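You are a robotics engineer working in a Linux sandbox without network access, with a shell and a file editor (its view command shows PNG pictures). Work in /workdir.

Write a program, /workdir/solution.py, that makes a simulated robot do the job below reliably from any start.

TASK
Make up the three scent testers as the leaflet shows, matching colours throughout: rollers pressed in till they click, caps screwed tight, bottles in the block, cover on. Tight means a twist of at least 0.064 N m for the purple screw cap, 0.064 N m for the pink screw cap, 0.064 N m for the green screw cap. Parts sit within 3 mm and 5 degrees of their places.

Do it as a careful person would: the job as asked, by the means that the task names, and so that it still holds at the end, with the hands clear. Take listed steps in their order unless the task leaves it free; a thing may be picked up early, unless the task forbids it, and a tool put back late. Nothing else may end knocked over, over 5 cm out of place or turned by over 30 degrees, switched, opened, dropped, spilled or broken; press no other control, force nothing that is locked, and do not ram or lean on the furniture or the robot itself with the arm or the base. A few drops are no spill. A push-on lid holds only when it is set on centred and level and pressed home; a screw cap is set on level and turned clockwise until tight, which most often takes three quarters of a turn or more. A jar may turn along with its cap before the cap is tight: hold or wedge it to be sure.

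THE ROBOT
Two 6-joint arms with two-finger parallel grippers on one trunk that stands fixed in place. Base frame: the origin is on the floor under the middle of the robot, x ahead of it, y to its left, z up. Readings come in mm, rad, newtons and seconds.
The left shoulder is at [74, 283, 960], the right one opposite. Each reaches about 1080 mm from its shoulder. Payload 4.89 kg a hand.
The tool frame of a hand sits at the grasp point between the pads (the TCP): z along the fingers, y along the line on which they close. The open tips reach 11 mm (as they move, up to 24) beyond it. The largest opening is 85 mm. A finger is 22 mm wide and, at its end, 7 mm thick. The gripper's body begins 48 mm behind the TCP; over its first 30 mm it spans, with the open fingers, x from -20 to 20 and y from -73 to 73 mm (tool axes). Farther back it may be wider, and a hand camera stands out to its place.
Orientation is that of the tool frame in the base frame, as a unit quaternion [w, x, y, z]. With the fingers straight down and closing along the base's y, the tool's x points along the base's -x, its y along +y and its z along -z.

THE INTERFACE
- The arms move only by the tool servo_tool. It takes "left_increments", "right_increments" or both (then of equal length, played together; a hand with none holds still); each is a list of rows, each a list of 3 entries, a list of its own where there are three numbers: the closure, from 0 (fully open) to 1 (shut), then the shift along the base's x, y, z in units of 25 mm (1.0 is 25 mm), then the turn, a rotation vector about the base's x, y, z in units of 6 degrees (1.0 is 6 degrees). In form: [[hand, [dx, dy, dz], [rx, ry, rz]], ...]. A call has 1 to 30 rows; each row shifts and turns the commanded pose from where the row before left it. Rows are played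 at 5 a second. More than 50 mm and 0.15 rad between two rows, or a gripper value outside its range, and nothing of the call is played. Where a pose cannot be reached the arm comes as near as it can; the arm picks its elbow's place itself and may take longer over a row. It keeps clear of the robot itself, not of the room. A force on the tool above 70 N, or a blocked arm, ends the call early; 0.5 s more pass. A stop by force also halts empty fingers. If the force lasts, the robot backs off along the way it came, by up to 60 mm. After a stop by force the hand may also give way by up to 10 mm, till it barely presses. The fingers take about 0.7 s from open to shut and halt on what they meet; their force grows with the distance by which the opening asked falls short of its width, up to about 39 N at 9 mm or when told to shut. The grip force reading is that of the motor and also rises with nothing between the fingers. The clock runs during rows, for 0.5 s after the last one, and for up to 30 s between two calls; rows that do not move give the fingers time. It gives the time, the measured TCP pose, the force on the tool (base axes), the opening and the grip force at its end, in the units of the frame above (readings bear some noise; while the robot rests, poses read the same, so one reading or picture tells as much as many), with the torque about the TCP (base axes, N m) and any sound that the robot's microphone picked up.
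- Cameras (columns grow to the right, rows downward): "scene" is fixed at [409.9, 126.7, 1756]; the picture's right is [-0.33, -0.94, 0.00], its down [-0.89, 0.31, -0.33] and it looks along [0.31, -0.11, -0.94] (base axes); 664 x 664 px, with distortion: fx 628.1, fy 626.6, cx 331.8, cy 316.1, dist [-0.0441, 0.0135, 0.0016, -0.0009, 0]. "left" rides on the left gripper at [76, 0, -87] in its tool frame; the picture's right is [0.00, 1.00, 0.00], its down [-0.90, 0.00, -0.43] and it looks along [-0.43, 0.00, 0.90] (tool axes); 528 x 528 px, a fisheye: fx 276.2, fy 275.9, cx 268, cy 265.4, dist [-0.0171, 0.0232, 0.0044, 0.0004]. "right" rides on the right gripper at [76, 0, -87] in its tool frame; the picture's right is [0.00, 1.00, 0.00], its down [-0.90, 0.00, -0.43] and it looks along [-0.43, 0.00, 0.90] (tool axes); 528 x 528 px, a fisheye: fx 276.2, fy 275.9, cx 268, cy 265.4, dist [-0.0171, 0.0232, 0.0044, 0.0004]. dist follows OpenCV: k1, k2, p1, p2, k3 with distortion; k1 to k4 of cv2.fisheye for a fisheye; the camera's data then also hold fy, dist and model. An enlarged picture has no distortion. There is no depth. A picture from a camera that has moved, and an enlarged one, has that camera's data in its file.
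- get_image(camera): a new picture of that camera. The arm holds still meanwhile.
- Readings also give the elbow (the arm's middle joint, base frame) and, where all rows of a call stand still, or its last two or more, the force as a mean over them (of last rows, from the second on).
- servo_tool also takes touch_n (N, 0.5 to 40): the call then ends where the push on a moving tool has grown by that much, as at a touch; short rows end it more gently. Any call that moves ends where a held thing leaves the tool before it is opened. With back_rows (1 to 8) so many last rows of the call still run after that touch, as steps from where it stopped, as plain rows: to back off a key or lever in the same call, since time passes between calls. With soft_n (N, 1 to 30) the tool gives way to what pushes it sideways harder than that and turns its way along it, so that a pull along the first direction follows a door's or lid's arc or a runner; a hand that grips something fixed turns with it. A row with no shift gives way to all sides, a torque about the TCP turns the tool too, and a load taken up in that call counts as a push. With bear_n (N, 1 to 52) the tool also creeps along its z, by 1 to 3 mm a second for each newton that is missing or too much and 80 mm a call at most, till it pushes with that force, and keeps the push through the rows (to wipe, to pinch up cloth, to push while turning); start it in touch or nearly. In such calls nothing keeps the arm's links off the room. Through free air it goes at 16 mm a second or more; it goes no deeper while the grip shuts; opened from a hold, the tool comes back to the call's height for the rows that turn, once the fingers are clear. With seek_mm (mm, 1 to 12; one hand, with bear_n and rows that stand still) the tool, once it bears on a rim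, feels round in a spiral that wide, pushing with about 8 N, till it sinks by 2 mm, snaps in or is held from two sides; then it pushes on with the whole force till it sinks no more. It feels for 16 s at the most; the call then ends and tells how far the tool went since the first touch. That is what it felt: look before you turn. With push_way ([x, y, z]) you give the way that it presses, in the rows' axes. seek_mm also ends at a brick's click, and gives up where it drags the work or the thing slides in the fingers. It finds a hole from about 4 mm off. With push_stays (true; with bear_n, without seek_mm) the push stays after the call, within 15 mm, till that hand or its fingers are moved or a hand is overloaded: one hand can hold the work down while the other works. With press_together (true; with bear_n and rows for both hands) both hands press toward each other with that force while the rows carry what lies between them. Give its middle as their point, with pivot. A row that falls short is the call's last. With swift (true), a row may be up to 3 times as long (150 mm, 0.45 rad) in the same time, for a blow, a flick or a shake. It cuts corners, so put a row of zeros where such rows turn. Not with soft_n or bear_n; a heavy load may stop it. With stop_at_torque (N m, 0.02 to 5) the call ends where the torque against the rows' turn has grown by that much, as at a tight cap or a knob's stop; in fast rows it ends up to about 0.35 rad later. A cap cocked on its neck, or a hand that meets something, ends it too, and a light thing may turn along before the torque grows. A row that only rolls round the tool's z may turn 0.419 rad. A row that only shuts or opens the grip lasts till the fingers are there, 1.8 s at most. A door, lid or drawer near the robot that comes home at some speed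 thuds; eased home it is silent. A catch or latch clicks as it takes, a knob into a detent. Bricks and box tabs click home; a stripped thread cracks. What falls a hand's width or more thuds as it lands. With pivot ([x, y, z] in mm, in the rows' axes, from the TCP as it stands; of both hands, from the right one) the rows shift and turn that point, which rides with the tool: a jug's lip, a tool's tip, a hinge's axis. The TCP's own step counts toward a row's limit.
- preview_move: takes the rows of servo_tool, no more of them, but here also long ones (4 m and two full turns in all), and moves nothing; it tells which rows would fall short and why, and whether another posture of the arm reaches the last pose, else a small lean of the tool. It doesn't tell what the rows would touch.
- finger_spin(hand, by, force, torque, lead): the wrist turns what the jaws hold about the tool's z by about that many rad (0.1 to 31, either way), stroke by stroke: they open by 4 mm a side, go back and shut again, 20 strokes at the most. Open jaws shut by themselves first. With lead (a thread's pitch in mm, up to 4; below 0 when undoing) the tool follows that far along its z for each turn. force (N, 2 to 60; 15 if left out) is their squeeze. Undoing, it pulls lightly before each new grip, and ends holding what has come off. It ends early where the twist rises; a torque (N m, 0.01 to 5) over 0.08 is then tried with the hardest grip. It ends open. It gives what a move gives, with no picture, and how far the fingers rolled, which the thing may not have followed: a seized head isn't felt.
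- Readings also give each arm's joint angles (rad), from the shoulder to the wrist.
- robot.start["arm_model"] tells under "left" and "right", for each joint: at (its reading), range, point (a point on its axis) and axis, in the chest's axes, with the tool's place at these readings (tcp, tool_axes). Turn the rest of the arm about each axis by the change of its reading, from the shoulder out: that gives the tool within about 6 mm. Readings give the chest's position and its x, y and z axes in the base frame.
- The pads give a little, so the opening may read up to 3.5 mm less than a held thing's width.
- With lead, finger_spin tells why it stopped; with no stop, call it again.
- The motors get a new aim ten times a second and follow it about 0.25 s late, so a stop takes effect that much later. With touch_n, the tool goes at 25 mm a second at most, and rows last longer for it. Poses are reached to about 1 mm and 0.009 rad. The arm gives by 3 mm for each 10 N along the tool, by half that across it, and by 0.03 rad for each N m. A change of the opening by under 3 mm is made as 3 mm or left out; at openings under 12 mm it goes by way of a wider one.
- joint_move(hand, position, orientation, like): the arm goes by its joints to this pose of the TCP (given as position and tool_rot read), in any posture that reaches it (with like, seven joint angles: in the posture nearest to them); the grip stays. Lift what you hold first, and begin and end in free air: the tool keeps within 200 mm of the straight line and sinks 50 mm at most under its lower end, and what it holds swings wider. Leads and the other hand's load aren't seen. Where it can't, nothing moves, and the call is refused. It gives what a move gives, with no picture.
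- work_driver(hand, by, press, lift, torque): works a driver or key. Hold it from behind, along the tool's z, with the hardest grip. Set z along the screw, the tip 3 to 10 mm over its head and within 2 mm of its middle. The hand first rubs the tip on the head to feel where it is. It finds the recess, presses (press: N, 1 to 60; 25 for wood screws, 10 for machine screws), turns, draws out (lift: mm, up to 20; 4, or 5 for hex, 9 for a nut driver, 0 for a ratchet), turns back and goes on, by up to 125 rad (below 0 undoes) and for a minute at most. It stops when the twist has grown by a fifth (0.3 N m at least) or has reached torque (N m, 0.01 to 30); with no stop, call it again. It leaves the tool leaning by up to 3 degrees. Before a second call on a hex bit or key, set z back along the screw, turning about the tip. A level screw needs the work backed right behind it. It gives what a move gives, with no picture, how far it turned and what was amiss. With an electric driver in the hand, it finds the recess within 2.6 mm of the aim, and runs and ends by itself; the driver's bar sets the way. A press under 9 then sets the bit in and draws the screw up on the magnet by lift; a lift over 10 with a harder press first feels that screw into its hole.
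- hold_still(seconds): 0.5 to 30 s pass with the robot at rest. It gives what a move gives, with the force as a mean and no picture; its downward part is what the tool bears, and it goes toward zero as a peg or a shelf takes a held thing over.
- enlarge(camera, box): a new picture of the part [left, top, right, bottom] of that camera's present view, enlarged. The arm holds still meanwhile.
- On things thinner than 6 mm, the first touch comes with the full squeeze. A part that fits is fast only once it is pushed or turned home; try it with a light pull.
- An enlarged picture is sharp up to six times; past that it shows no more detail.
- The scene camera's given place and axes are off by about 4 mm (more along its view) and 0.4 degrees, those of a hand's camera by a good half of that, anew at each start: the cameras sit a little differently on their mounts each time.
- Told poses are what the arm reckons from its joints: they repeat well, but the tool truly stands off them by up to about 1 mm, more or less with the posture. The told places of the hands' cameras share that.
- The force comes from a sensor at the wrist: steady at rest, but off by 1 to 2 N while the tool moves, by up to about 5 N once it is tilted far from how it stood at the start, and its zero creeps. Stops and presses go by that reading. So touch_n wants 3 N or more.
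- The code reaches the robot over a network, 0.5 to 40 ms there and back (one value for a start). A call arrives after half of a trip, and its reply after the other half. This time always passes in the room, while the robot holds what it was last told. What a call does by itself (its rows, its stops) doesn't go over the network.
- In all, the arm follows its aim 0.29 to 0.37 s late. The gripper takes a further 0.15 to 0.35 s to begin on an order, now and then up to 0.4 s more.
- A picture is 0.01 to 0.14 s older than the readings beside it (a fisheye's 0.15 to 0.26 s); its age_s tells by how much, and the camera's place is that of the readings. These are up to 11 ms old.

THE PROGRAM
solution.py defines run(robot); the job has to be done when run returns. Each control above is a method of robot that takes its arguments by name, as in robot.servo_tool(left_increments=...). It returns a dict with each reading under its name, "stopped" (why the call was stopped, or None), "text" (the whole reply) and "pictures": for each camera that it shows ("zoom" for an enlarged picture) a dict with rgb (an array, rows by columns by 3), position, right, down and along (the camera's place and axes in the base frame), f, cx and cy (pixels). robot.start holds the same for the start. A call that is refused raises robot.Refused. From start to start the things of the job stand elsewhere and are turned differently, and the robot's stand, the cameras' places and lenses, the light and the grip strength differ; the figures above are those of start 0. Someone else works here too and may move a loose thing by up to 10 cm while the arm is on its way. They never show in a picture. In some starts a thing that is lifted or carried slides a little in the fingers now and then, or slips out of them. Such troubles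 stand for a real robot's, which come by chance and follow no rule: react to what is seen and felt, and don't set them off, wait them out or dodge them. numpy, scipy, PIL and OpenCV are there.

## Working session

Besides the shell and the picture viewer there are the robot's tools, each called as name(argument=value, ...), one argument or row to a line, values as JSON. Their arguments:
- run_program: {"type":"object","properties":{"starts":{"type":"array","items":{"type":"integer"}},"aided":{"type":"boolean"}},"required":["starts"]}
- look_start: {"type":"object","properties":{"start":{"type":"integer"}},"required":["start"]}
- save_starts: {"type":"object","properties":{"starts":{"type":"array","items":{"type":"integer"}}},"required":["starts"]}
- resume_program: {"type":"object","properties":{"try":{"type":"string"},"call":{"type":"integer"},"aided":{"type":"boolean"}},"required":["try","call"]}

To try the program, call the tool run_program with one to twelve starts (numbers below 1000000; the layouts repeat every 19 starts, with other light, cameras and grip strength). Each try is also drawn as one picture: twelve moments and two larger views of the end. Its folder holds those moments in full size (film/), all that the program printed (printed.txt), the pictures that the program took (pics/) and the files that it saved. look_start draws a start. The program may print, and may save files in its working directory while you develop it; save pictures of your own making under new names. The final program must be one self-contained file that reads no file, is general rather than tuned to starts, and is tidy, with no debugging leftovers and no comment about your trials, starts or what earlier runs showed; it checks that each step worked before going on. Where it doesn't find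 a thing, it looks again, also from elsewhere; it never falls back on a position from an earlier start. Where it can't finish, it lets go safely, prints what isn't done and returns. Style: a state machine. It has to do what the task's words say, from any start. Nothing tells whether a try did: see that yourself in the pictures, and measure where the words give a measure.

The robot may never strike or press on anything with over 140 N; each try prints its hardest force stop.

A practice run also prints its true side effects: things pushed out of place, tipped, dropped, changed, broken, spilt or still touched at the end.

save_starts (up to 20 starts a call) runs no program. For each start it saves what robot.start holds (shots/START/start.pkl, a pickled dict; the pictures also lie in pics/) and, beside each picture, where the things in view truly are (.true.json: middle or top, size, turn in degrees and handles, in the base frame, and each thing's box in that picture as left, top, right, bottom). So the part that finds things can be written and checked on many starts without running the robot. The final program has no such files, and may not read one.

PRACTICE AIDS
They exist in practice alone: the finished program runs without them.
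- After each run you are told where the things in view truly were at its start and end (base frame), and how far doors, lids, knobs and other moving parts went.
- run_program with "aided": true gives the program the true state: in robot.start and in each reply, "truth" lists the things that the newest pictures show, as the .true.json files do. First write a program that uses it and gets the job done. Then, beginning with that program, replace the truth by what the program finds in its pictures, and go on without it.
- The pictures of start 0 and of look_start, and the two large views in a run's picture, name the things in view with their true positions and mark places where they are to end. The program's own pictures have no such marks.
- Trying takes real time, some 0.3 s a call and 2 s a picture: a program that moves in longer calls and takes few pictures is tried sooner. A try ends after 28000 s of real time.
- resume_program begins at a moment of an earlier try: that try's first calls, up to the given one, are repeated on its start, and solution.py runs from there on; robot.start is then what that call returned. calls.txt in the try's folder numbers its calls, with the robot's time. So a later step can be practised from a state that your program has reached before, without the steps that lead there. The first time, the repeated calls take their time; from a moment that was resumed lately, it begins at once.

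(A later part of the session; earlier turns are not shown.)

```bash
cd /workdir; ls; wc -l src/* dev/tail.py; cat build.sh; cat src/a_geometry.py src/b_hand.py
```

```text
build.sh
dev
mont.py
pics
runs
shots
solution.py
src
start0
  234 src/a_geometry.py
   92 src/b_hand.py
  373 src/c_vision.py
  120 src/d_arm.py
  339 src/e_planning.py
  443 src/f_job.py
  103 dev/tail.py
 1704 total
#!/bin/sh
cd /workdir; cat src/[a-f]_*.py > solution.py
[ "$1" = final ] || cat dev/tail.py >> solution.py
python3 -c "import solution" && wc -l solution.py
"""Make up three scent testers: bottles into the block, rollers pressed in, caps screwed tight, cover on.

Lengths are in mm, angles in rad and places in the robot's base frame unless said otherwise.
A part's own frame has its origin at its foot and z upward, as the part stands when assembled.
"""
import itertools
from collections import Counter, namedtuple
from contextlib import contextmanager
from functools import cached_property, lru_cache, partial

import cv2
import numpy as np
from scipy.optimize import least_squares
from scipy.spatial.distance import cdist
from scipy.spatial.transform import Rotation

DEG = np.pi / 180
UP = np.array([0.0, 0.0, 1.0])
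BENCH = 750.0                           # height of the bench top
COLOURS = ("purple", "pink", "green")   # in the order of the block's holes


class Trouble(Exception):
    """A step did not go as it should."""


# ---------------------------------------------------------------------------------------------- geometry

def unit(v):
    return np.asarray(v, float) / max(np.linalg.norm(v), 1e-12)


def heading(angle):
    return np.array([np.cos(angle), np.sin(angle), 0.0])


def bearing(v):
    return np.arctan2(v[1], v[0])


def wrap(angle):
    return (angle + np.pi) % (2 * np.pi) - np.pi


def turn(vector):
    return cv2.Rodrigues(np.asarray(vector, float))[0]


def turn_between(start, end):
    return Rotation.from_matrix(end @ start.T).as_rotvec()


def tool(azimuth, lean=0.0):
    """Tool axes with the camera's side toward the azimuth and the fingers swung from straight down toward it."""
    x = np.cos(lean) * heading(azimuth) + np.sin(lean) * UP
    z = np.sin(lean) * heading(azimuth) - np.cos(lean) * UP
    return np.column_stack([x, heading(azimuth - np.pi / 2), z])


class Pose:
    """A place p with axes R."""

    def __init__(self, p=(0, 0, 0), R=np.eye(3)):
        self.p, self.R = np.array(p, float), R

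    def __matmul__(self, other):
        return Pose(self.at(other.p), self.R @ other.R)

    def inverse(self):
        return Pose(-self.p @ self.R, self.R.T)

    def at(self, points):
        return self.p + np.asarray(points, float) @ self.R.T

    def local(self, points):
        return (np.asarray(points, float) - self.p) @ self.R

    def moved(self, shift):
        return Pose(self.p + shift, self.R)

    def backed(self, distance):
        return self.moved(-distance * self.R[:, 2])

    def lifted_to(self, height):
        return self.moved(UP * max(height - self.p[2], 0))

    def varied(self, x):
        """Shifted by x[:3] and turned by x[3:] in its own axes."""
        return self @ Pose(x[:3], turn(x[3:]))


def upright(place, yaw=0.0, height=BENCH):
    return Pose([place[0], place[1], height], turn(yaw * UP))


def box(x, y, z):
    return np.array(list(itertools.product(x, y, z)), float)


def rings(*profile):
    """Points round the z axis for each (height, radius)."""
    angles = np.arange(0, 360, 12) * DEG
    return np.concatenate([np.column_stack([r * np.cos(angles), r * np.sin(angles), np.full(len(angles), z)])
                           for z, r in profile])


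def shell(x, y, z, spacing):
    """Points over the sides and top of a box, as balls (x, y, z, radius) without size."""
    points = box(*(np.linspace(a, b, int((b - a) / spacing) + 2) for a, b in (x, y, z)))
    outer = np.isin(points[:, 0], x) | np.isin(points[:, 1], y) | (points[:, 2] == z[1])
    return np.column_stack([points[outer], np.zeros(outer.sum())])


def beads(*spans):
    """Balls (x, y, z, radius) that fill each stretch (from, to, radius) of the z axis."""
    return np.array([[0, 0, z, r] for a, b, r in spans
                     for z in np.linspace(a + r / 2, b - r / 2, int((b - a) / r * 1.5) + 1)])


# ---------------------------------------------------------------------------------------------- the parts

BLOCK_TOP, HOLE_FLOOR, COVER_SEAT = 30.0, 8.0, 16.0                     # heights over the block's foot
MOUTH, ROLLER_SEAT, CAP_REST, CAP_HOME = 58.0, 50.0, 51.0, 46.5         # heights over a bottle's foot
HOLES, HOLE_RADIUS = (-42.0, 0.0, 42.0), 13.05                          # along the block
LEDGE = 4.0                                                             # round the block, for the cover to sit on
STRIP_Y = -18.6                                                         # the block's colour marks, beside its holes
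LEAFLET_WIDTH = 330.0

# size: length, width, height; skin: convex pieces with their look ("own" is the part's colour); bulk: balls
Shape = namedtuple("Shape", "size skin bulk")
SHAPES = {
    "bottle": Shape((25, 25, 58),
                    [(None, rings((0, 12), (6, 12.5))), ("own", rings((6, 12.6), (38, 12.6))),
                     ("glass", rings((38, 12.5), (41, 12.5), (46, 8.3))), ("glass", rings((46, 8.3), (58, 8.3)))],
                    beads((0, 40, 12.5), (44, 56, 8.3))),
    "roller": Shape((15, 15, 23.4),
                    [("pale", rings((0, 4.8), (1, 5.5), (8, 5.5))), ("own", rings((8, 7.5), (18, 6.7), (19.5, 5.4))),
                     (None, rings((19.5, 4.7), (21.8, 3.7), (23.4, 1)))],
                    beads((0, 8, 5.5), (8, 20, 7.5))),
    "cap": Shape((23, 23, 31), [("own", rings((0, 11.5), (29.7, 11.5), (31, 10.2)))], beads((2, 29, 11.7))),
    "block": Shape((144, 54, 30),
                   [(colour, box((x - 16, x + 16), (STRIP_Y - 3, STRIP_Y + 3), (BLOCK_TOP,)))
                    for colour, x in zip(COLOURS, HOLES)],
                   np.vstack([shell((-72, 72), (-27, 27), (4, 16), 12), shell((-68, 68), (-23, 23), (22, 30), 9)])),
    "cover": Shape((144, 54, 78), [], shell((-72, 72), (-27, 27), (0, 78), 12)),
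    "rack": Shape((125, 44, 13), [], shell((-62.5, 62.5), (-22, 22), (5, 13), 9)),
}
SUNK = {"bottle": BLOCK_TOP - HOLE_FLOOR, "roller": MOUTH - ROLLER_SEAT}   # how much of a seated part is out of sight

# low: how far over the part's foot the fingers end; width: gripped; opening: to go round it;
# leans of the tool against the part's axis: to take it standing, to take it lying, and only to set it elsewhere
Grip = namedtuple("Grip", "low width opening standing lying makeshift")
GRIPS = {
    "bottle": Grip(46, 16.3, 30, (0, 15, 30), (76, 62, 50), (90, -90)),
    "tester": Grip(CAP_HOME + 19, 22.4, 31, (0,), (76, 62, 50), (90, -90)),
    "body": Grip(8, 24.8, 50, (78,), (), ()),
    "roller": Grip(7.5, 13.9, 22, (0,), (78, 74), (94, -94, 106, -106, -82)),
    "cap": Grip(5, 22.4, 31, (0, 20), (72, 60, 48), (90, -90, 112, -112, -68)),
    "cover": Grip(58, 54, 74, (0, 12, -12, 22, -22), (), ()),
    "block": Grip(20, 50, 68, (0, 12, -12, 22, -22), (), ()),
    "rack": Grip(3, 44, 56, (0, 12, -12), (), ()),
}


class Thing:
    """A part that rests on the bench or rides on a base (another part or a hand); its pose is None while unknown."""

    def __init__(self, kind, colour=None):
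        self.kind, self.colour, self.shape, self.grip = kind, colour, SHAPES[kind], GRIPS[kind]
        self.base, self.offset, self.riders = None, None, []

    def __str__(self):
        return f"{self.colour} {self.kind}" if self.colour else self.kind

    @property
    def pose(self):
        return self.offset if self.base is None else self.base.pose and self.base.pose @ self.offset

    @property
    def middle(self):
        return self.pose.at(UP * self.shape.size[2] / 2)

    @property
    def lying(self):
        return abs(self.pose.R[2, 2]) < 0.5

    def put(self, pose, base=None):
        if self.base:
            self.base.riders.remove(self)
        if base:
            base.riders.append(self)
        self.base, self.offset = base, base.pose.inverse() @ pose if base else pose

    def group(self):
        return [self] + [part for rider in self.riders for part in rider.group()]

    def corners(self):
        x, y, z = self.shape.size
        return self.pose.at(box((-x / 2, x / 2), (-y / 2, y / 2), (0, z)))

    def pieces(self):
        seated = isinstance(self.base, Thing)
        if seated and self.kind == "roller" and len(self.base.riders) > 1:
            return []
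        floor, pose = [-np.inf, -np.inf, SUNK.get(self.kind, 0) * seated], self.pose
        return [(self.colour if look == "own" else look, pose.at(np.maximum(points, floor)))
                for look, points in self.shape.skin]

    def balls(self):
        return np.column_stack([self.pose.at(self.shape.bulk[:, :3]), self.shape.bulk[:, 3]])


def lying_pose(kind, place, yaw):
    """A round part on its side with its middle over the place and its top end toward the yaw."""
    width, _, length = SHAPES[kind].size
    axes = turn(yaw * UP) @ turn([0, (94 if kind == "roller" else 90) * DEG, 0])
    return Pose([place[0], place[1], BENCH + width / 2 - 0.3 * (kind == "roller")], axes).backed(length / 2)


def resting_poses(kind, place):
    """The ways in which a round part may rest at a place: a list of the usual poses and one of the others."""
    lying, standing = [lying_pose(kind, place, yaw) for yaw in np.arange(0, 360, 30) * DEG], [upright(place)]
    return (standing, [pose.moved(10 * pose.R[:, 2]) for pose in lying]) if kind == "bottle" else (lying, standing)


@contextmanager
def in_thought(things):
    """Lets things be moved about for a while and then puts them back as they were."""
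    before = [(thing.base, thing.offset, list(thing.riders)) for thing in things]
    try:
        yield
    finally:
        for thing, state in zip(things, before):
            thing.base, thing.offset, thing.riders = state


# ---------------------------------------------------------------------------------------------- the robot's build

SIDES = {"left": 1, "right": -1}
CAMERA = Pose([75.7, 0, -87.3], np.array([[0, -0.9029, -0.4299], [1, 0, 0], [0, -0.4299, 0.9029]]))
FISHEYE_F, FISHEYE_CENTRE, FISHEYE_SIZE = 276.0, np.array([266.0, 265.0]), 528
OPEN = 85.0
REACH = 807.0           # from the shoulder to the wrist, with the elbow still a little bent
ROLL_LIMIT = 3.02
SLANT_LIMITS = -0.985, 0.85   # across the arm's plane: outward the wrist gets flat, inward the hand meets the forearm

Posture = namedtuple("Posture", "slack out roll slant joints")


def tip_reach(width):
    """How far the fingertips stand beyond the TCP at this opening."""
    return np.sqrt(57.15 ** 2 - (width / 2 - 5.9) ** 2) - 32.85


def finger_boxes(width):
    """Lower and upper corners, in tool axes, of the boxes that make up the finger on the +y side."""
    y, tip = width / 2, tip_reach(width)
    return np.array([[[-11, y, tip - 38], [11, y + 7, tip]],
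                     [[-8, y, tip - 38], [8, y + 14, tip - 7]],
                     [[-20, y + 2, -42], [20, min(y + 38, 73), tip - 38]],
                     [[-20, 14, -100], [20, 67 + width / 14, -42]]])


@lru_cache(maxsize=None)
def hand_boxes(width):
    """The boxes of the whole hand: both fingers from their tips back, then palm, body, camera and plug."""
    finger = finger_boxes(width)
    body = [[[-20, -14, -75], [20, 14, -48]], [[-36, -36, -100], [36, 36, -75]],
            [[38, -16, -127], [101, 16, -85]], [[-55, -20, -124], [-30, 20, -84]]]
    return np.concatenate([np.stack([finger, np.sort(finger * [1, -1, 1], axis=1)], 1).reshape(-1, 2, 3), body])


@lru_cache(maxsize=None)
def hand_corners(width):
    return np.array([box(*limits.T) for limits in hand_boxes(width)])


def in_sight(pose, width, load, points):
    """Which points the camera of a hand at this pose sees past the fingers and their load (balls in tool axes)."""
    rays = pose.local(points) - CAMERA.p
    bulk = [(load[:, :3] - load[:, 3:]).min(0, initial=0), (load[:, :3] + load[:, 3:]).max(0, initial=0)]
    crossings = (np.array([*hand_boxes(int(width))[:9], bulk]) - CAMERA.p) / (rays[:, None, None] + 1e-9)
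    hidden = (np.maximum(crossings.min(2).max(2), 0) < np.minimum(crossings.max(2).min(2), 1)).any(1)
    return ~hidden & (rays @ CAMERA.R[:, 2] > np.cos(0.8) * np.linalg.norm(rays, axis=1))


def posture(side, pose):
    """The arm at a tool pose: reach to spare and its direction, wrist roll, the tool's slant, joint places."""
    shoulder = np.array([60, 420 * side, 960.0])
    z = pose.R[:, 2]
    wrist = pose.p - 242 * z
    span = wrist - shoulder
    out = heading(bearing(span) + side * np.arcsin(min(134 / np.hypot(span[0], span[1]), 1)))
    link = unit((z @ out) * UP - z[2] * out)
    knuckle = wrist - 100 * link
    r, h = (knuckle - shoulder) @ out, knuckle[2] - shoulder[2]
    rise = np.arctan2(h, r) + np.arccos(min((r * r + h * h + 425 ** 2 - 392 ** 2) / (850 * np.hypot(r, h)), 1))
    elbow = shoulder + 425 * (np.cos(rise) * out + np.sin(rise) * UP)
    joints = [pose.p - 125 * z, wrist - 15 * z, knuckle - 15 * link, shoulder + r * out + h * UP, elbow]
    return Posture(np.sqrt(REACH ** 2 - h * h) - r, out, np.arctan2(link @ pose.R[:, 1], -link @ pose.R[:, 0]),
                   side * (z[1] * out[0] - z[0] * out[1]), np.array(joints))


def link_balls(joints):
    """Balls that cover the arm from behind the gripper to the elbow."""
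    return np.vstack([np.column_stack([np.linspace(a, b, count), np.full(count, radius)])
                      for a, b, count, radius in zip(joints, joints[1:], (4, 4, 4, 10), (42, 46, 48, 52))])


def coordinates(side, pose):
    """Place, azimuth, slant and lean of a tool pose, with the azimuth counted along the wrist's range."""
    angles = Rotation.from_matrix(pose.R @ tool(0).T).as_euler("ZXY")
    near = np.pi - posture(side, pose).roll
    return np.array([*pose.p, near + wrap(angles[0] - near), *angles[1:]])


def within_reach(side, numbers):
    """The tool pose with these coordinates, drawn in and turned back as far as the arm's length and wrist ask."""
    def pose(azimuth):
        return Pose(numbers[:3], Rotation.from_euler("ZXY", [azimuth, *numbers[4:]]).as_matrix() @ tool(0))

    out = bearing(posture(side, pose(numbers[3])).out)
    dead = np.arctan2(np.tan(np.pi - ROLL_LIMIT + 0.03), np.cos(numbers[5]))
    turned = pose(np.clip(numbers[3], out + dead, out + 2 * np.pi - dead))
    arm = posture(side, turned)
    return turned.moved(arm.out * min(arm.slack + 2, 0))
```

```bash
cd /workdir; cat src/c_vision.py
```

```text
# ---------------------------------------------------------------------------------------------- seeing

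HOLLOW = 0.42   # log contrast from which the end of a cap counts as open


def ramp(*values):
    """+1 where all the values are well over zero, -1 where one is well under."""
    return np.clip(np.minimum.reduce(values), -1, 1).astype(np.float32)


class View:
    """An enlarged (distortion-free) picture, with the pose of its camera."""

    def __init__(self, picture, camera):
        self.rgb, self.f, self.camera = picture["rgb"], picture["f"], camera
        self.centre = np.array([picture["cx"], picture["cy"]])
        self.clear = np.ones(self.rgb.shape[:2], np.uint8)

    def project(self, points):
        v = self.camera.local(points)
        return self.centre + self.f * v[..., :2] / np.maximum(v[..., 2:], 1)

    def on_level(self, pixel, height):
        ray = self.camera.R @ np.append(pixel - self.centre, self.f)
        return self.camera.p + ray * (height - self.camera.p[2]) / min(ray[2], -1e-6)

    def shows(self, point):
        u, v = self.project(point).astype(int)
        return 0 <= v < self.clear.shape[0] and 0 <= u < self.clear.shape[1] and bool(self.clear[v, u])

    def hide(self, points):
        """Disregard what lies behind the convex body with these corners."""
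        outline = cv2.convexHull(self.project(points).astype(np.int32))
        cv2.fillConvexPoly(self.clear, outline, 0)
        cv2.polylines(self.clear, [outline], True, 0, 5)

    def flatten(self, image, frame, half, step):
        """The image as it would lie in the xy plane of a frame, out to half each way; rows follow y."""
        corners = np.array([[-1, -1], [1, -1], [1, 1], [-1, 1]], np.float32)
        pixels = self.project(frame.at(np.column_stack([corners * 40, np.zeros(4)]))).astype(np.float32)
        warp = cv2.getPerspectiveTransform((corners * 40 + half) / np.float32(step), pixels)
        return cv2.warpPerspective(image, warp, (int(2 * half / step),) * 2,
                                   flags=cv2.INTER_LINEAR | cv2.WARP_INVERSE_MAP, borderMode=cv2.BORDER_REPLICATE)

    @cached_property
    def tones(self):
        """Log ratios of red to green and of green to blue, and log brightness."""
        red, green, blue = cv2.split(np.log(cv2.GaussianBlur(self.rgb.astype(np.float32), (0, 0), 0.9) + 8))
        return red - green - 0.02, green - blue - 0.04, (red + green + blue) / 3

    @cached_property
    def warmth(self):
        """Log saturation toward the bench's own hue, which the clear cover lowers."""
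        a, b, _ = self.tones
        return np.log(np.maximum(a + 0.6 * b, 0) + 0.08)

    @cached_property
    def looks(self):
        """For each look, a map from -1 (surely not) to +1 (surely so)."""
        a, b, light = self.tones
        bench = (a > 0.08) & (b > 0.3 * a) & (b < 1.2 * a) & (light > 4)
        usual_warmth, usual_light = ((np.median(self.warmth[bench]), np.median(light[bench]))
                                     if bench.mean() > 0.03 else (-0.6, 4.9))
        green, violet, blue = (-a - 0.14) / 0.08, (0.2 * a - b - 0.07) / 0.06, (-b - 0.55 * a - 0.1) / 0.04
        plain = np.minimum(-green, -violet)
        shaded = np.minimum((usual_light - 0.8 - light) / 0.2, 0.5)   # lit by the red bench alone, purple looks pink
        maps = {"green": ramp(green, b / 0.05),
                "purple": ramp(violet, np.maximum(blue, shaded), (a + 0.02) / 0.05),
                "pink": ramp(violet, -blue, (a - 0.08) / 0.05),
                "wood": ramp((b - 1.25 * a - 0.04) / 0.05, (b - 0.16) / 0.05, plain, (a + 0.03) / 0.04),
                "pale": ramp((usual_warmth - 0.75 - self.warmth) / 0.25, plain, (light - usual_light + 1) / 0.2),
                "glass": 0.5 * ramp(np.maximum((usual_light - 0.7 - light) / 0.2, (b - 0.42) / 0.08), plain),
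                "bench": ramp((a - 0.06) / 0.04, (1.3 * a - b) / 0.04, plain)}
        return {look: value * self.clear for look, value in maps.items()}

    def blobs(self, colour, least):
        """Centres of the patches of a colour with at least that many pixels."""
        mask = cv2.morphologyEx(np.uint8(self.looks[colour] > 0.3), cv2.MORPH_OPEN, np.ones((3, 3), np.uint8))
        _, _, stats, centres = cv2.connectedComponentsWithStats(mask)
        return centres[1:][stats[1:, cv2.CC_STAT_AREA] >= least]

    def paint(self, pieces):
        """Lay convex pieces over the picture, the first on top; gives for each look [agreement, pixels]."""
        free, sums = self.clear.copy(), {}
        for look, points in pieces:
            pixels = self.project(points)
            left, top = np.maximum(pixels.min(0), 0).astype(int)
            right, bottom = np.minimum(pixels.max(0) + 2, free.shape[::-1]).astype(int)
            if right <= left or bottom <= top:
                continue
            window = free[top:bottom, left:right]
            mask = np.zeros_like(window)
            cv2.fillConvexPoly(mask, cv2.convexHull(np.int32((pixels - (left, top)) * 16)), 1, shift=4)
            mask &= window
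            window -= mask
            if look:
                count = cv2.countNonZero(mask)
                mean = cv2.mean(self.looks[look][top:bottom, left:right], mask)[0]
                sums[look] = sums.get(look, 0) + np.array([mean * count, count])
        return sums

    def in_order(self, pieces):
        """Pieces from near to far, with those that lie flat on a surface last."""
        return sorted(pieces, key=lambda piece: (np.ptp(piece[1][:, 2]) < 0.01,
                                                 np.linalg.norm(piece[1].mean(0) - self.camera.p)))

    def agreement(self, things, company=()):
        """For each look of the things, how well it is seen (-1 to 1), if their company leaves enough of it in sight."""
        pieces = [(look if part in things else None, points) for part in {*things, *company} for look, points in part.pieces()]
        pixel = np.linalg.norm(things[0].middle - self.camera.p) / self.f
        return {look: total / count for look, (total, count) in self.paint(self.in_order(pieces)).items()
                if count * pixel ** 2 > 25}

    def fit(self, pieces, frame, steps, finest):
        """Vary the pieces in the axes of a frame, by steps that shrink, till they explain the picture best.

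        Gives the six numbers of the change, and the agreement summed in square mm."""
        local = [(look, frame.local(points)) for look, points in self.in_order(pieces)]

        def judge(x):
            varied = frame.varied(x)
            return sum(total for total, _ in self.paint([(look, varied.at(points)) for look, points in local]).values())

        x, scale = np.zeros(6), 1.0
        best = judge(x)
        while scale >= finest:
            before = best
            for axis, sign in itertools.product(np.flatnonzero(steps), (1, -1)):
                for _ in range(3):
                    trial = x + np.eye(6)[axis] * sign * scale * steps[axis]
                    score = judge(trial)
                    if score <= best:
                        break
                    x, best = trial, score
            if best - before < 0.002 * abs(best) + 1:
                scale /= 2
        return x, best * (self.camera.local(frame.p)[2] / self.f) ** 2


def fit_edges(model, spread, reaches):
    """Find the six numbers x that lay straight edges on rising slopes of the pictures.

    model(x) lists (image, pixels on the edges, pixels further along them, pixels beside them on the high side).
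    Gives x and the share of the points that have a slope right under them."""
    x = np.zeros(6)
    for reach in reaches:
        found, offsets = [], np.arange(-reach, reach + 0.1, 0.5)
        for image, on, further, beside in model(x):
            normal = (further - on)[:, ::-1] * [1, -1]
            normal *= (np.sign(np.sum((beside - on) * normal, 1)) / np.linalg.norm(normal, axis=1))[:, None]
            track = np.float32(on[:, None] + offsets[:, None] * normal[:, None])
            profile = cv2.remap(image, track, None, cv2.INTER_LINEAR, borderMode=cv2.BORDER_REPLICATE)
            slope = cv2.GaussianBlur(np.gradient(profile, axis=1), (13, 5), 2, sigmaY=1)
            weight = np.maximum(slope - 0.7 * slope.max(1, keepdims=True), 0)
            weight *= abs(offsets - offsets[slope.argmax(1), None]) < 4
            seen = weight.sum(1) > 0
            found.append((on + (weight @ offsets / (weight.sum(1) + 1e-9))[:, None] * normal, normal, seen))

        def misses(x):
            return np.concatenate([np.sum((part[1] - edge) * normal, 1)[seen]
                                   for part, (edge, normal, seen) in zip(model(x), found)])

        x = least_squares(lambda x: np.append(misses(x) * 5 / reach, x / spread), x, loss="soft_l1", x_scale=spread).x
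    return x, np.sum(abs(misses(x)) < 2) / sum(len(seen) for _, _, seen in found)


def edge_points(*edges):
    """Points on straight edges (from, to, outward, count), further along them, and beside them."""
    on = np.concatenate([np.linspace(a, b, n) for a, b, _, n in edges])
    along = np.concatenate([[unit(np.subtract(b, a))] * n for a, b, _, n in edges])
    return np.array([on, on + along, on + np.concatenate([[out] * n for _, _, out, n in edges])])


def camera_mount(pictures):
    """The camera's true pose on the hand, from pictures of the open finger on the -y and on the +y side."""
    outline = edge_points(((9.5, 44, 9.85), (9.5, 47.8, 9.85), (0, 0, 1), 8),
                          ((-6, 42.66, 11), (6, 42.66, 11), (0, -1, 0), 14),
                          ((-11, 42.71, 4), (-11, 42.71, -22), (0, -1, 0), 24),
                          ((11, 49.27, 6.5), (11, 49.27, 3), (0, 1, 0), 6))
    reds = [np.float32(picture["rgb"][..., 0]) for picture in pictures]

    def model(x):
        return [(red, *View(picture, CAMERA.varied(x)).project(outline * [1, side, 1]))
                for red, picture, side in zip(reds, pictures, (-1, 1))]

    x, share = fit_edges(model, np.array([3, 3, 3, 0.005, 0.005, 0.005]), (60, 25, 10, 5))
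    return CAMERA.varied(x), share


def find_rectangle(view, image, kind, near, half, allowed):
    """Search round a place for the top face of a box that is lower in the image than its surroundings.

    Gives the box's pose and the contrast along its outline, from 0 to 1."""
    length, width, height = SHAPES[kind].size
    step, best = 2.0, (0.0, None)
    grid = np.stack(np.meshgrid(*[np.arange(int(2 * half / step)) * step - half] * 2, 0), -1)[:, :, 0]
    for yaw in np.arange(0, 180, 3) * DEG:
        frame = upright(near, yaw, BENCH + height)
        flat, score = view.flatten(image, frame, half, step), 0
        for axis, across, run in ((0, width, (int(length / step) | 1, 1)), (1, length, (1, int(width / step) | 1))):
            rise = cv2.blur(np.clip((np.roll(flat, -2, axis) - np.roll(flat, 2, axis)) / 0.3, -1, 1), run)
            shift = int(across / 2 / step)
            score = score + (np.roll(rise, -shift, axis) - np.roll(rise, shift, axis)) * (0.3, 0.2)[axis]
        score *= allowed(frame.at(grid))
        peak = np.unravel_index(score.argmax(), score.shape)
        if score[peak] > best[0]:
            best = score[peak], upright(frame.at(grid[peak]), yaw)
    return best[1], best[0]


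def trace_cover(view, pose, spread):
    """The cover's pose refined from the outline of its top, and the share of that outline found."""
    x, y, z = np.array(SHAPES["cover"].size) / (2, 2, 1)
    end = np.sign(pose.local(view.camera.p)[0])
    outline = edge_points(*[((-x + 3, s * y, z), (x - 3, s * y, z), (0, s, 0), 40) for s in (-1, 1)],
                          ((end * x, -y + 3, z), (end * x, y - 3, z), (end, 0, 0), 30))
    outline = outline[:, [view.shows(point) for point in pose.at(outline[0])]]
    if outline.shape[1] < 20:
        return pose, 0.0
    scale = view.f / np.linalg.norm(pose.at([0, 0, z]) - view.camera.p)
    change, share = fit_edges(lambda v: [(view.warmth, *view.project(pose.varied(v).at(outline)))],
                              np.maximum(spread, 1e-5), [max(mm * scale, 4) for mm in (7, 3, 1.2)])
    return pose.varied(change), share


def block_outline(eye):
    """The edges at which the bright wood of the block's top ends, as seen from a place in its frame; see edge_points."""
    edges = []
    for axis, sign in itertools.product((0, 1), (-1, 1)):
        out, along = sign * np.eye(3)[axis], np.eye(3)[1 - axis]
        half, run = np.array(SHAPES["block"].size)[[axis, 1 - axis]] / 2 - LEDGE
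        slant, middle = (eye @ out - half) / (eye[2] - BLOCK_TOP), half * out + BLOCK_TOP * UP
        if not -LEDGE / (BLOCK_TOP - COVER_SEAT) < slant < 0.1:   # else the ledge, just as bright, adjoins
            edges.append((middle - (run - 2) * along, middle + (run - 2) * along, -out, int(run)))
    for x in HOLES:
        edges.append(((x - 14, STRIP_Y + 3, BLOCK_TOP), (x + 14, STRIP_Y + 3, BLOCK_TOP), (0, 1, 0), 14))
        edges += [((x + 16 * s, STRIP_Y - 2, BLOCK_TOP), (x + 16 * s, STRIP_Y + 2, BLOCK_TOP), (s, 0, 0), 6) for s in (-1, 1)]
        for angle in np.arange(0, 360, 10) * DEG:
            rim = [x, 0, BLOCK_TOP] + HOLE_RADIUS * heading(angle)
            edges.append((rim, rim + heading(angle + np.pi / 2), heading(angle), 1))
    return edge_points(*edges)


def trace_block(view, block):
    """Put the block exactly in place, by its colours and then by its edges; tells whether it was seen near its place."""
    with in_thought([block]):
        settle(view, block, 0.06)
        rough, shares = block.pose, list(view.agreement(block.group()).values())
        for _, points in pieces_of(block)[len(COLOURS):]:
            view.hide(points)
    outline = block_outline(rough.local(view.camera.p))
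    outline = outline[:, [view.shows(point) for point in rough.at(outline[2])]]
    if outline.shape[1] < 40 or len(shares) < 2 or np.mean(shares) < 0.2:
        return False
    green, scale = np.float32(view.rgb[..., 1]), view.f / np.linalg.norm(rough.p - view.camera.p)
    change, share = fit_edges(lambda x: [(green, *view.project(rough.varied(x).at(outline)))],
                              np.array([1, 1, 0.25, 0.0005, 0.0005, 0.02]), [max(mm * scale, 3) for mm in (2.2, 1.1)])
    if share > 0.6:
        block.put(rough.varied(change))
    trace_block.share = share, outline.shape[1], change
    return share > 0.6


def pieces_of(thing):
    return [piece for part in thing.group() for piece in part.pieces()]


def settle(view, thing, finest=0.03):
    """Slide and turn a thing on the bench till it fits the picture; gives the agreement in square mm."""
    frame = upright(thing.middle, bearing(thing.pose.R[:, 2 if thing.lying else 0]), thing.middle[2])
    yaw_step = 0.03 if thing.kind == "block" else 0.2 * thing.lying
    change, area = view.fit(pieces_of(thing), frame, (3, 3, 0, 0, 0, yaw_step), finest)
    thing.put(frame.varied(change) @ frame.inverse() @ thing.pose)
    return area


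def is_seen(view, thing):
    """Whether the picture bears out a round part where it is thought to be; from right above, a bottle shows only glass."""
    shares = view.agreement(thing.group())
    own = shares.get(thing.colour, shares.get("glass", -1))
    return own > (0.25 if thing.kind == "bottle" else 0.35) and shares.get("pale", 1) > 0 and shares.get("glass", 1) > 0


def best_fit(view, guesses, reach):
    """Of guesses (thing, pose), put that thing in place which, moved by less than a reach, is seen best; or give None."""
    best = 0, None, None
    for thing, pose in guesses:
        with in_thought([thing]):
            thing.put(pose)
            start, area = thing.middle, settle(view, thing, 0.12)
            if area > best[0] and np.linalg.norm(thing.middle - start) < reach and is_seen(view, thing):
                best = area, thing, thing.pose
    _, thing, pose = best
    if thing:
        thing.put(pose)
        settle(view, thing)
    return thing


def identify(view, things, place, tumbled):
    """Put that one of some round parts in place which explains the picture near a place, and give it; or None.

    Bottles are taken to stand and other parts to lie, unless they may have tumbled."""
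    def rough(thing, pose):
        with in_thought([thing]):
            thing.put(pose)
            return view.fit(pieces_of(thing), pose, np.zeros(6), 2)[1]

    return best_fit(view, [(thing, pose) for thing in things for poses in resting_poses(thing.kind, place)[:1 + tumbled]
                           for pose in sorted(poses, key=lambda pose: rough(thing, pose))[-2:]], 16)


def block_guesses(view):
    """Poses of the block that suit a purple and a green patch, as its marks or as the parts in its outer holes."""
    for (height, aside), purple, green in itertools.product(((BLOCK_TOP, -STRIP_Y), (40, 0), (75, 0)),
                                                            view.blobs("purple", 10), view.blobs("green", 10)):
        ends = np.array([view.on_level(pixel, BENCH + height) for pixel in (purple, green)])
        if abs(np.linalg.norm(ends[1] - ends[0]) - np.ptp(HOLES)) < 12:
            yield upright(ends.mean(0), bearing(ends[1] - ends[0])) @ Pose([0, aside, 0])


def end_contrast(view, cap):
    """Which end of a cap faces the camera (0 foot, 1 top) and how much darker than its rim its middle is; or None."""
    sight, axis = unit(view.camera.p - cap.middle), cap.pose.R[:, 2]
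    if abs(sight @ axis) < 0.33:
        return None
    end = int(sight @ axis > 0)
    across = unit(np.cross(axis, sight + [0.01, 0, 0]))
    offsets = box(np.linspace(-10.5, 10.5, 43), (-2, 0, 2), (0,))[:, :2] @ [across, np.cross(axis, across)]
    pixels = np.float32(view.project(cap.pose.at(UP * end * cap.shape.size[2]) + offsets))
    light = cv2.remap(view.tones[2], pixels[None], None, cv2.INTER_LINEAR).reshape(43, 3).mean(1)
    return end, min(light[:4].max(), light[-4:].max()) - np.median(light[8:-8])


def turn_over(cap):
    """Swap the two ends of a cap."""
    middle = Pose(cap.middle, cap.pose.R @ turn([np.pi, 0, 0]))
    cap.put(middle.backed(cap.shape.size[2] / 2))


def orient_cap(view, cap):
    """Turn a cap end for end if the picture shows its opening at the top end, or none at the foot."""
    facing = end_contrast(view, cap)
    if facing and facing[0] == (facing[1] > HOLLOW):
        turn_over(cap)


def find_limits(views):
    """The x of the bench's near edge and the pose of the leaflet's foot, a long pale edge; or None."""
    step, half = 3.0, 600
    places = np.arange(int(2 * half / step)) * step - half

    def mosaic(images, frame):
        weights = [view.flatten(np.float32(np.pad(view.clear[1:-1, 1:-1], 1)), frame, half, step) for view in views]
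        total = sum(view.flatten(image, frame, half, step) * w for view, image, w in zip(views, images, weights))
        return np.where(sum(weights) > 0.5, total, np.nan) / (sum(weights) + 1e-6)

    frame = upright((850, 0))
    bench = np.nan_to_num(mosaic([view.looks["bench"] for view in views], frame))[abs(places) < 350]
    edge = frame.p[0] + places[np.cumsum(np.median(bench, 0))[places < 100].argmin()]
    lines = []
    for yaw in np.arange(-12, 13) * DEG:
        frame = upright((edge + 300, 0), yaw)
        flat = mosaic([view.warmth for view in views], frame)
        fall = np.clip(np.nan_to_num(np.roll(flat, 2, 1) - np.roll(flat, -2, 1)) / 0.8, -1, 1)
        line = cv2.blur(fall, (1, int(LEAFLET_WIDTH / step))) * (abs(places) < 180)
        merit = line - 0.002 * places - 0.002 * np.maximum(abs(places) - 150, 0)[:, None] - (line < 0.5)
        row, column = np.unravel_index(merit.argmax(), line.shape)
        lines.append((merit[row, column], line[row, column], upright(frame.at([places[column], places[row], 0]), yaw)))
    _, contrast, foot = max(lines, key=lambda line: line[0])
    return (edge, foot) if contrast >= 0.5 else None
```

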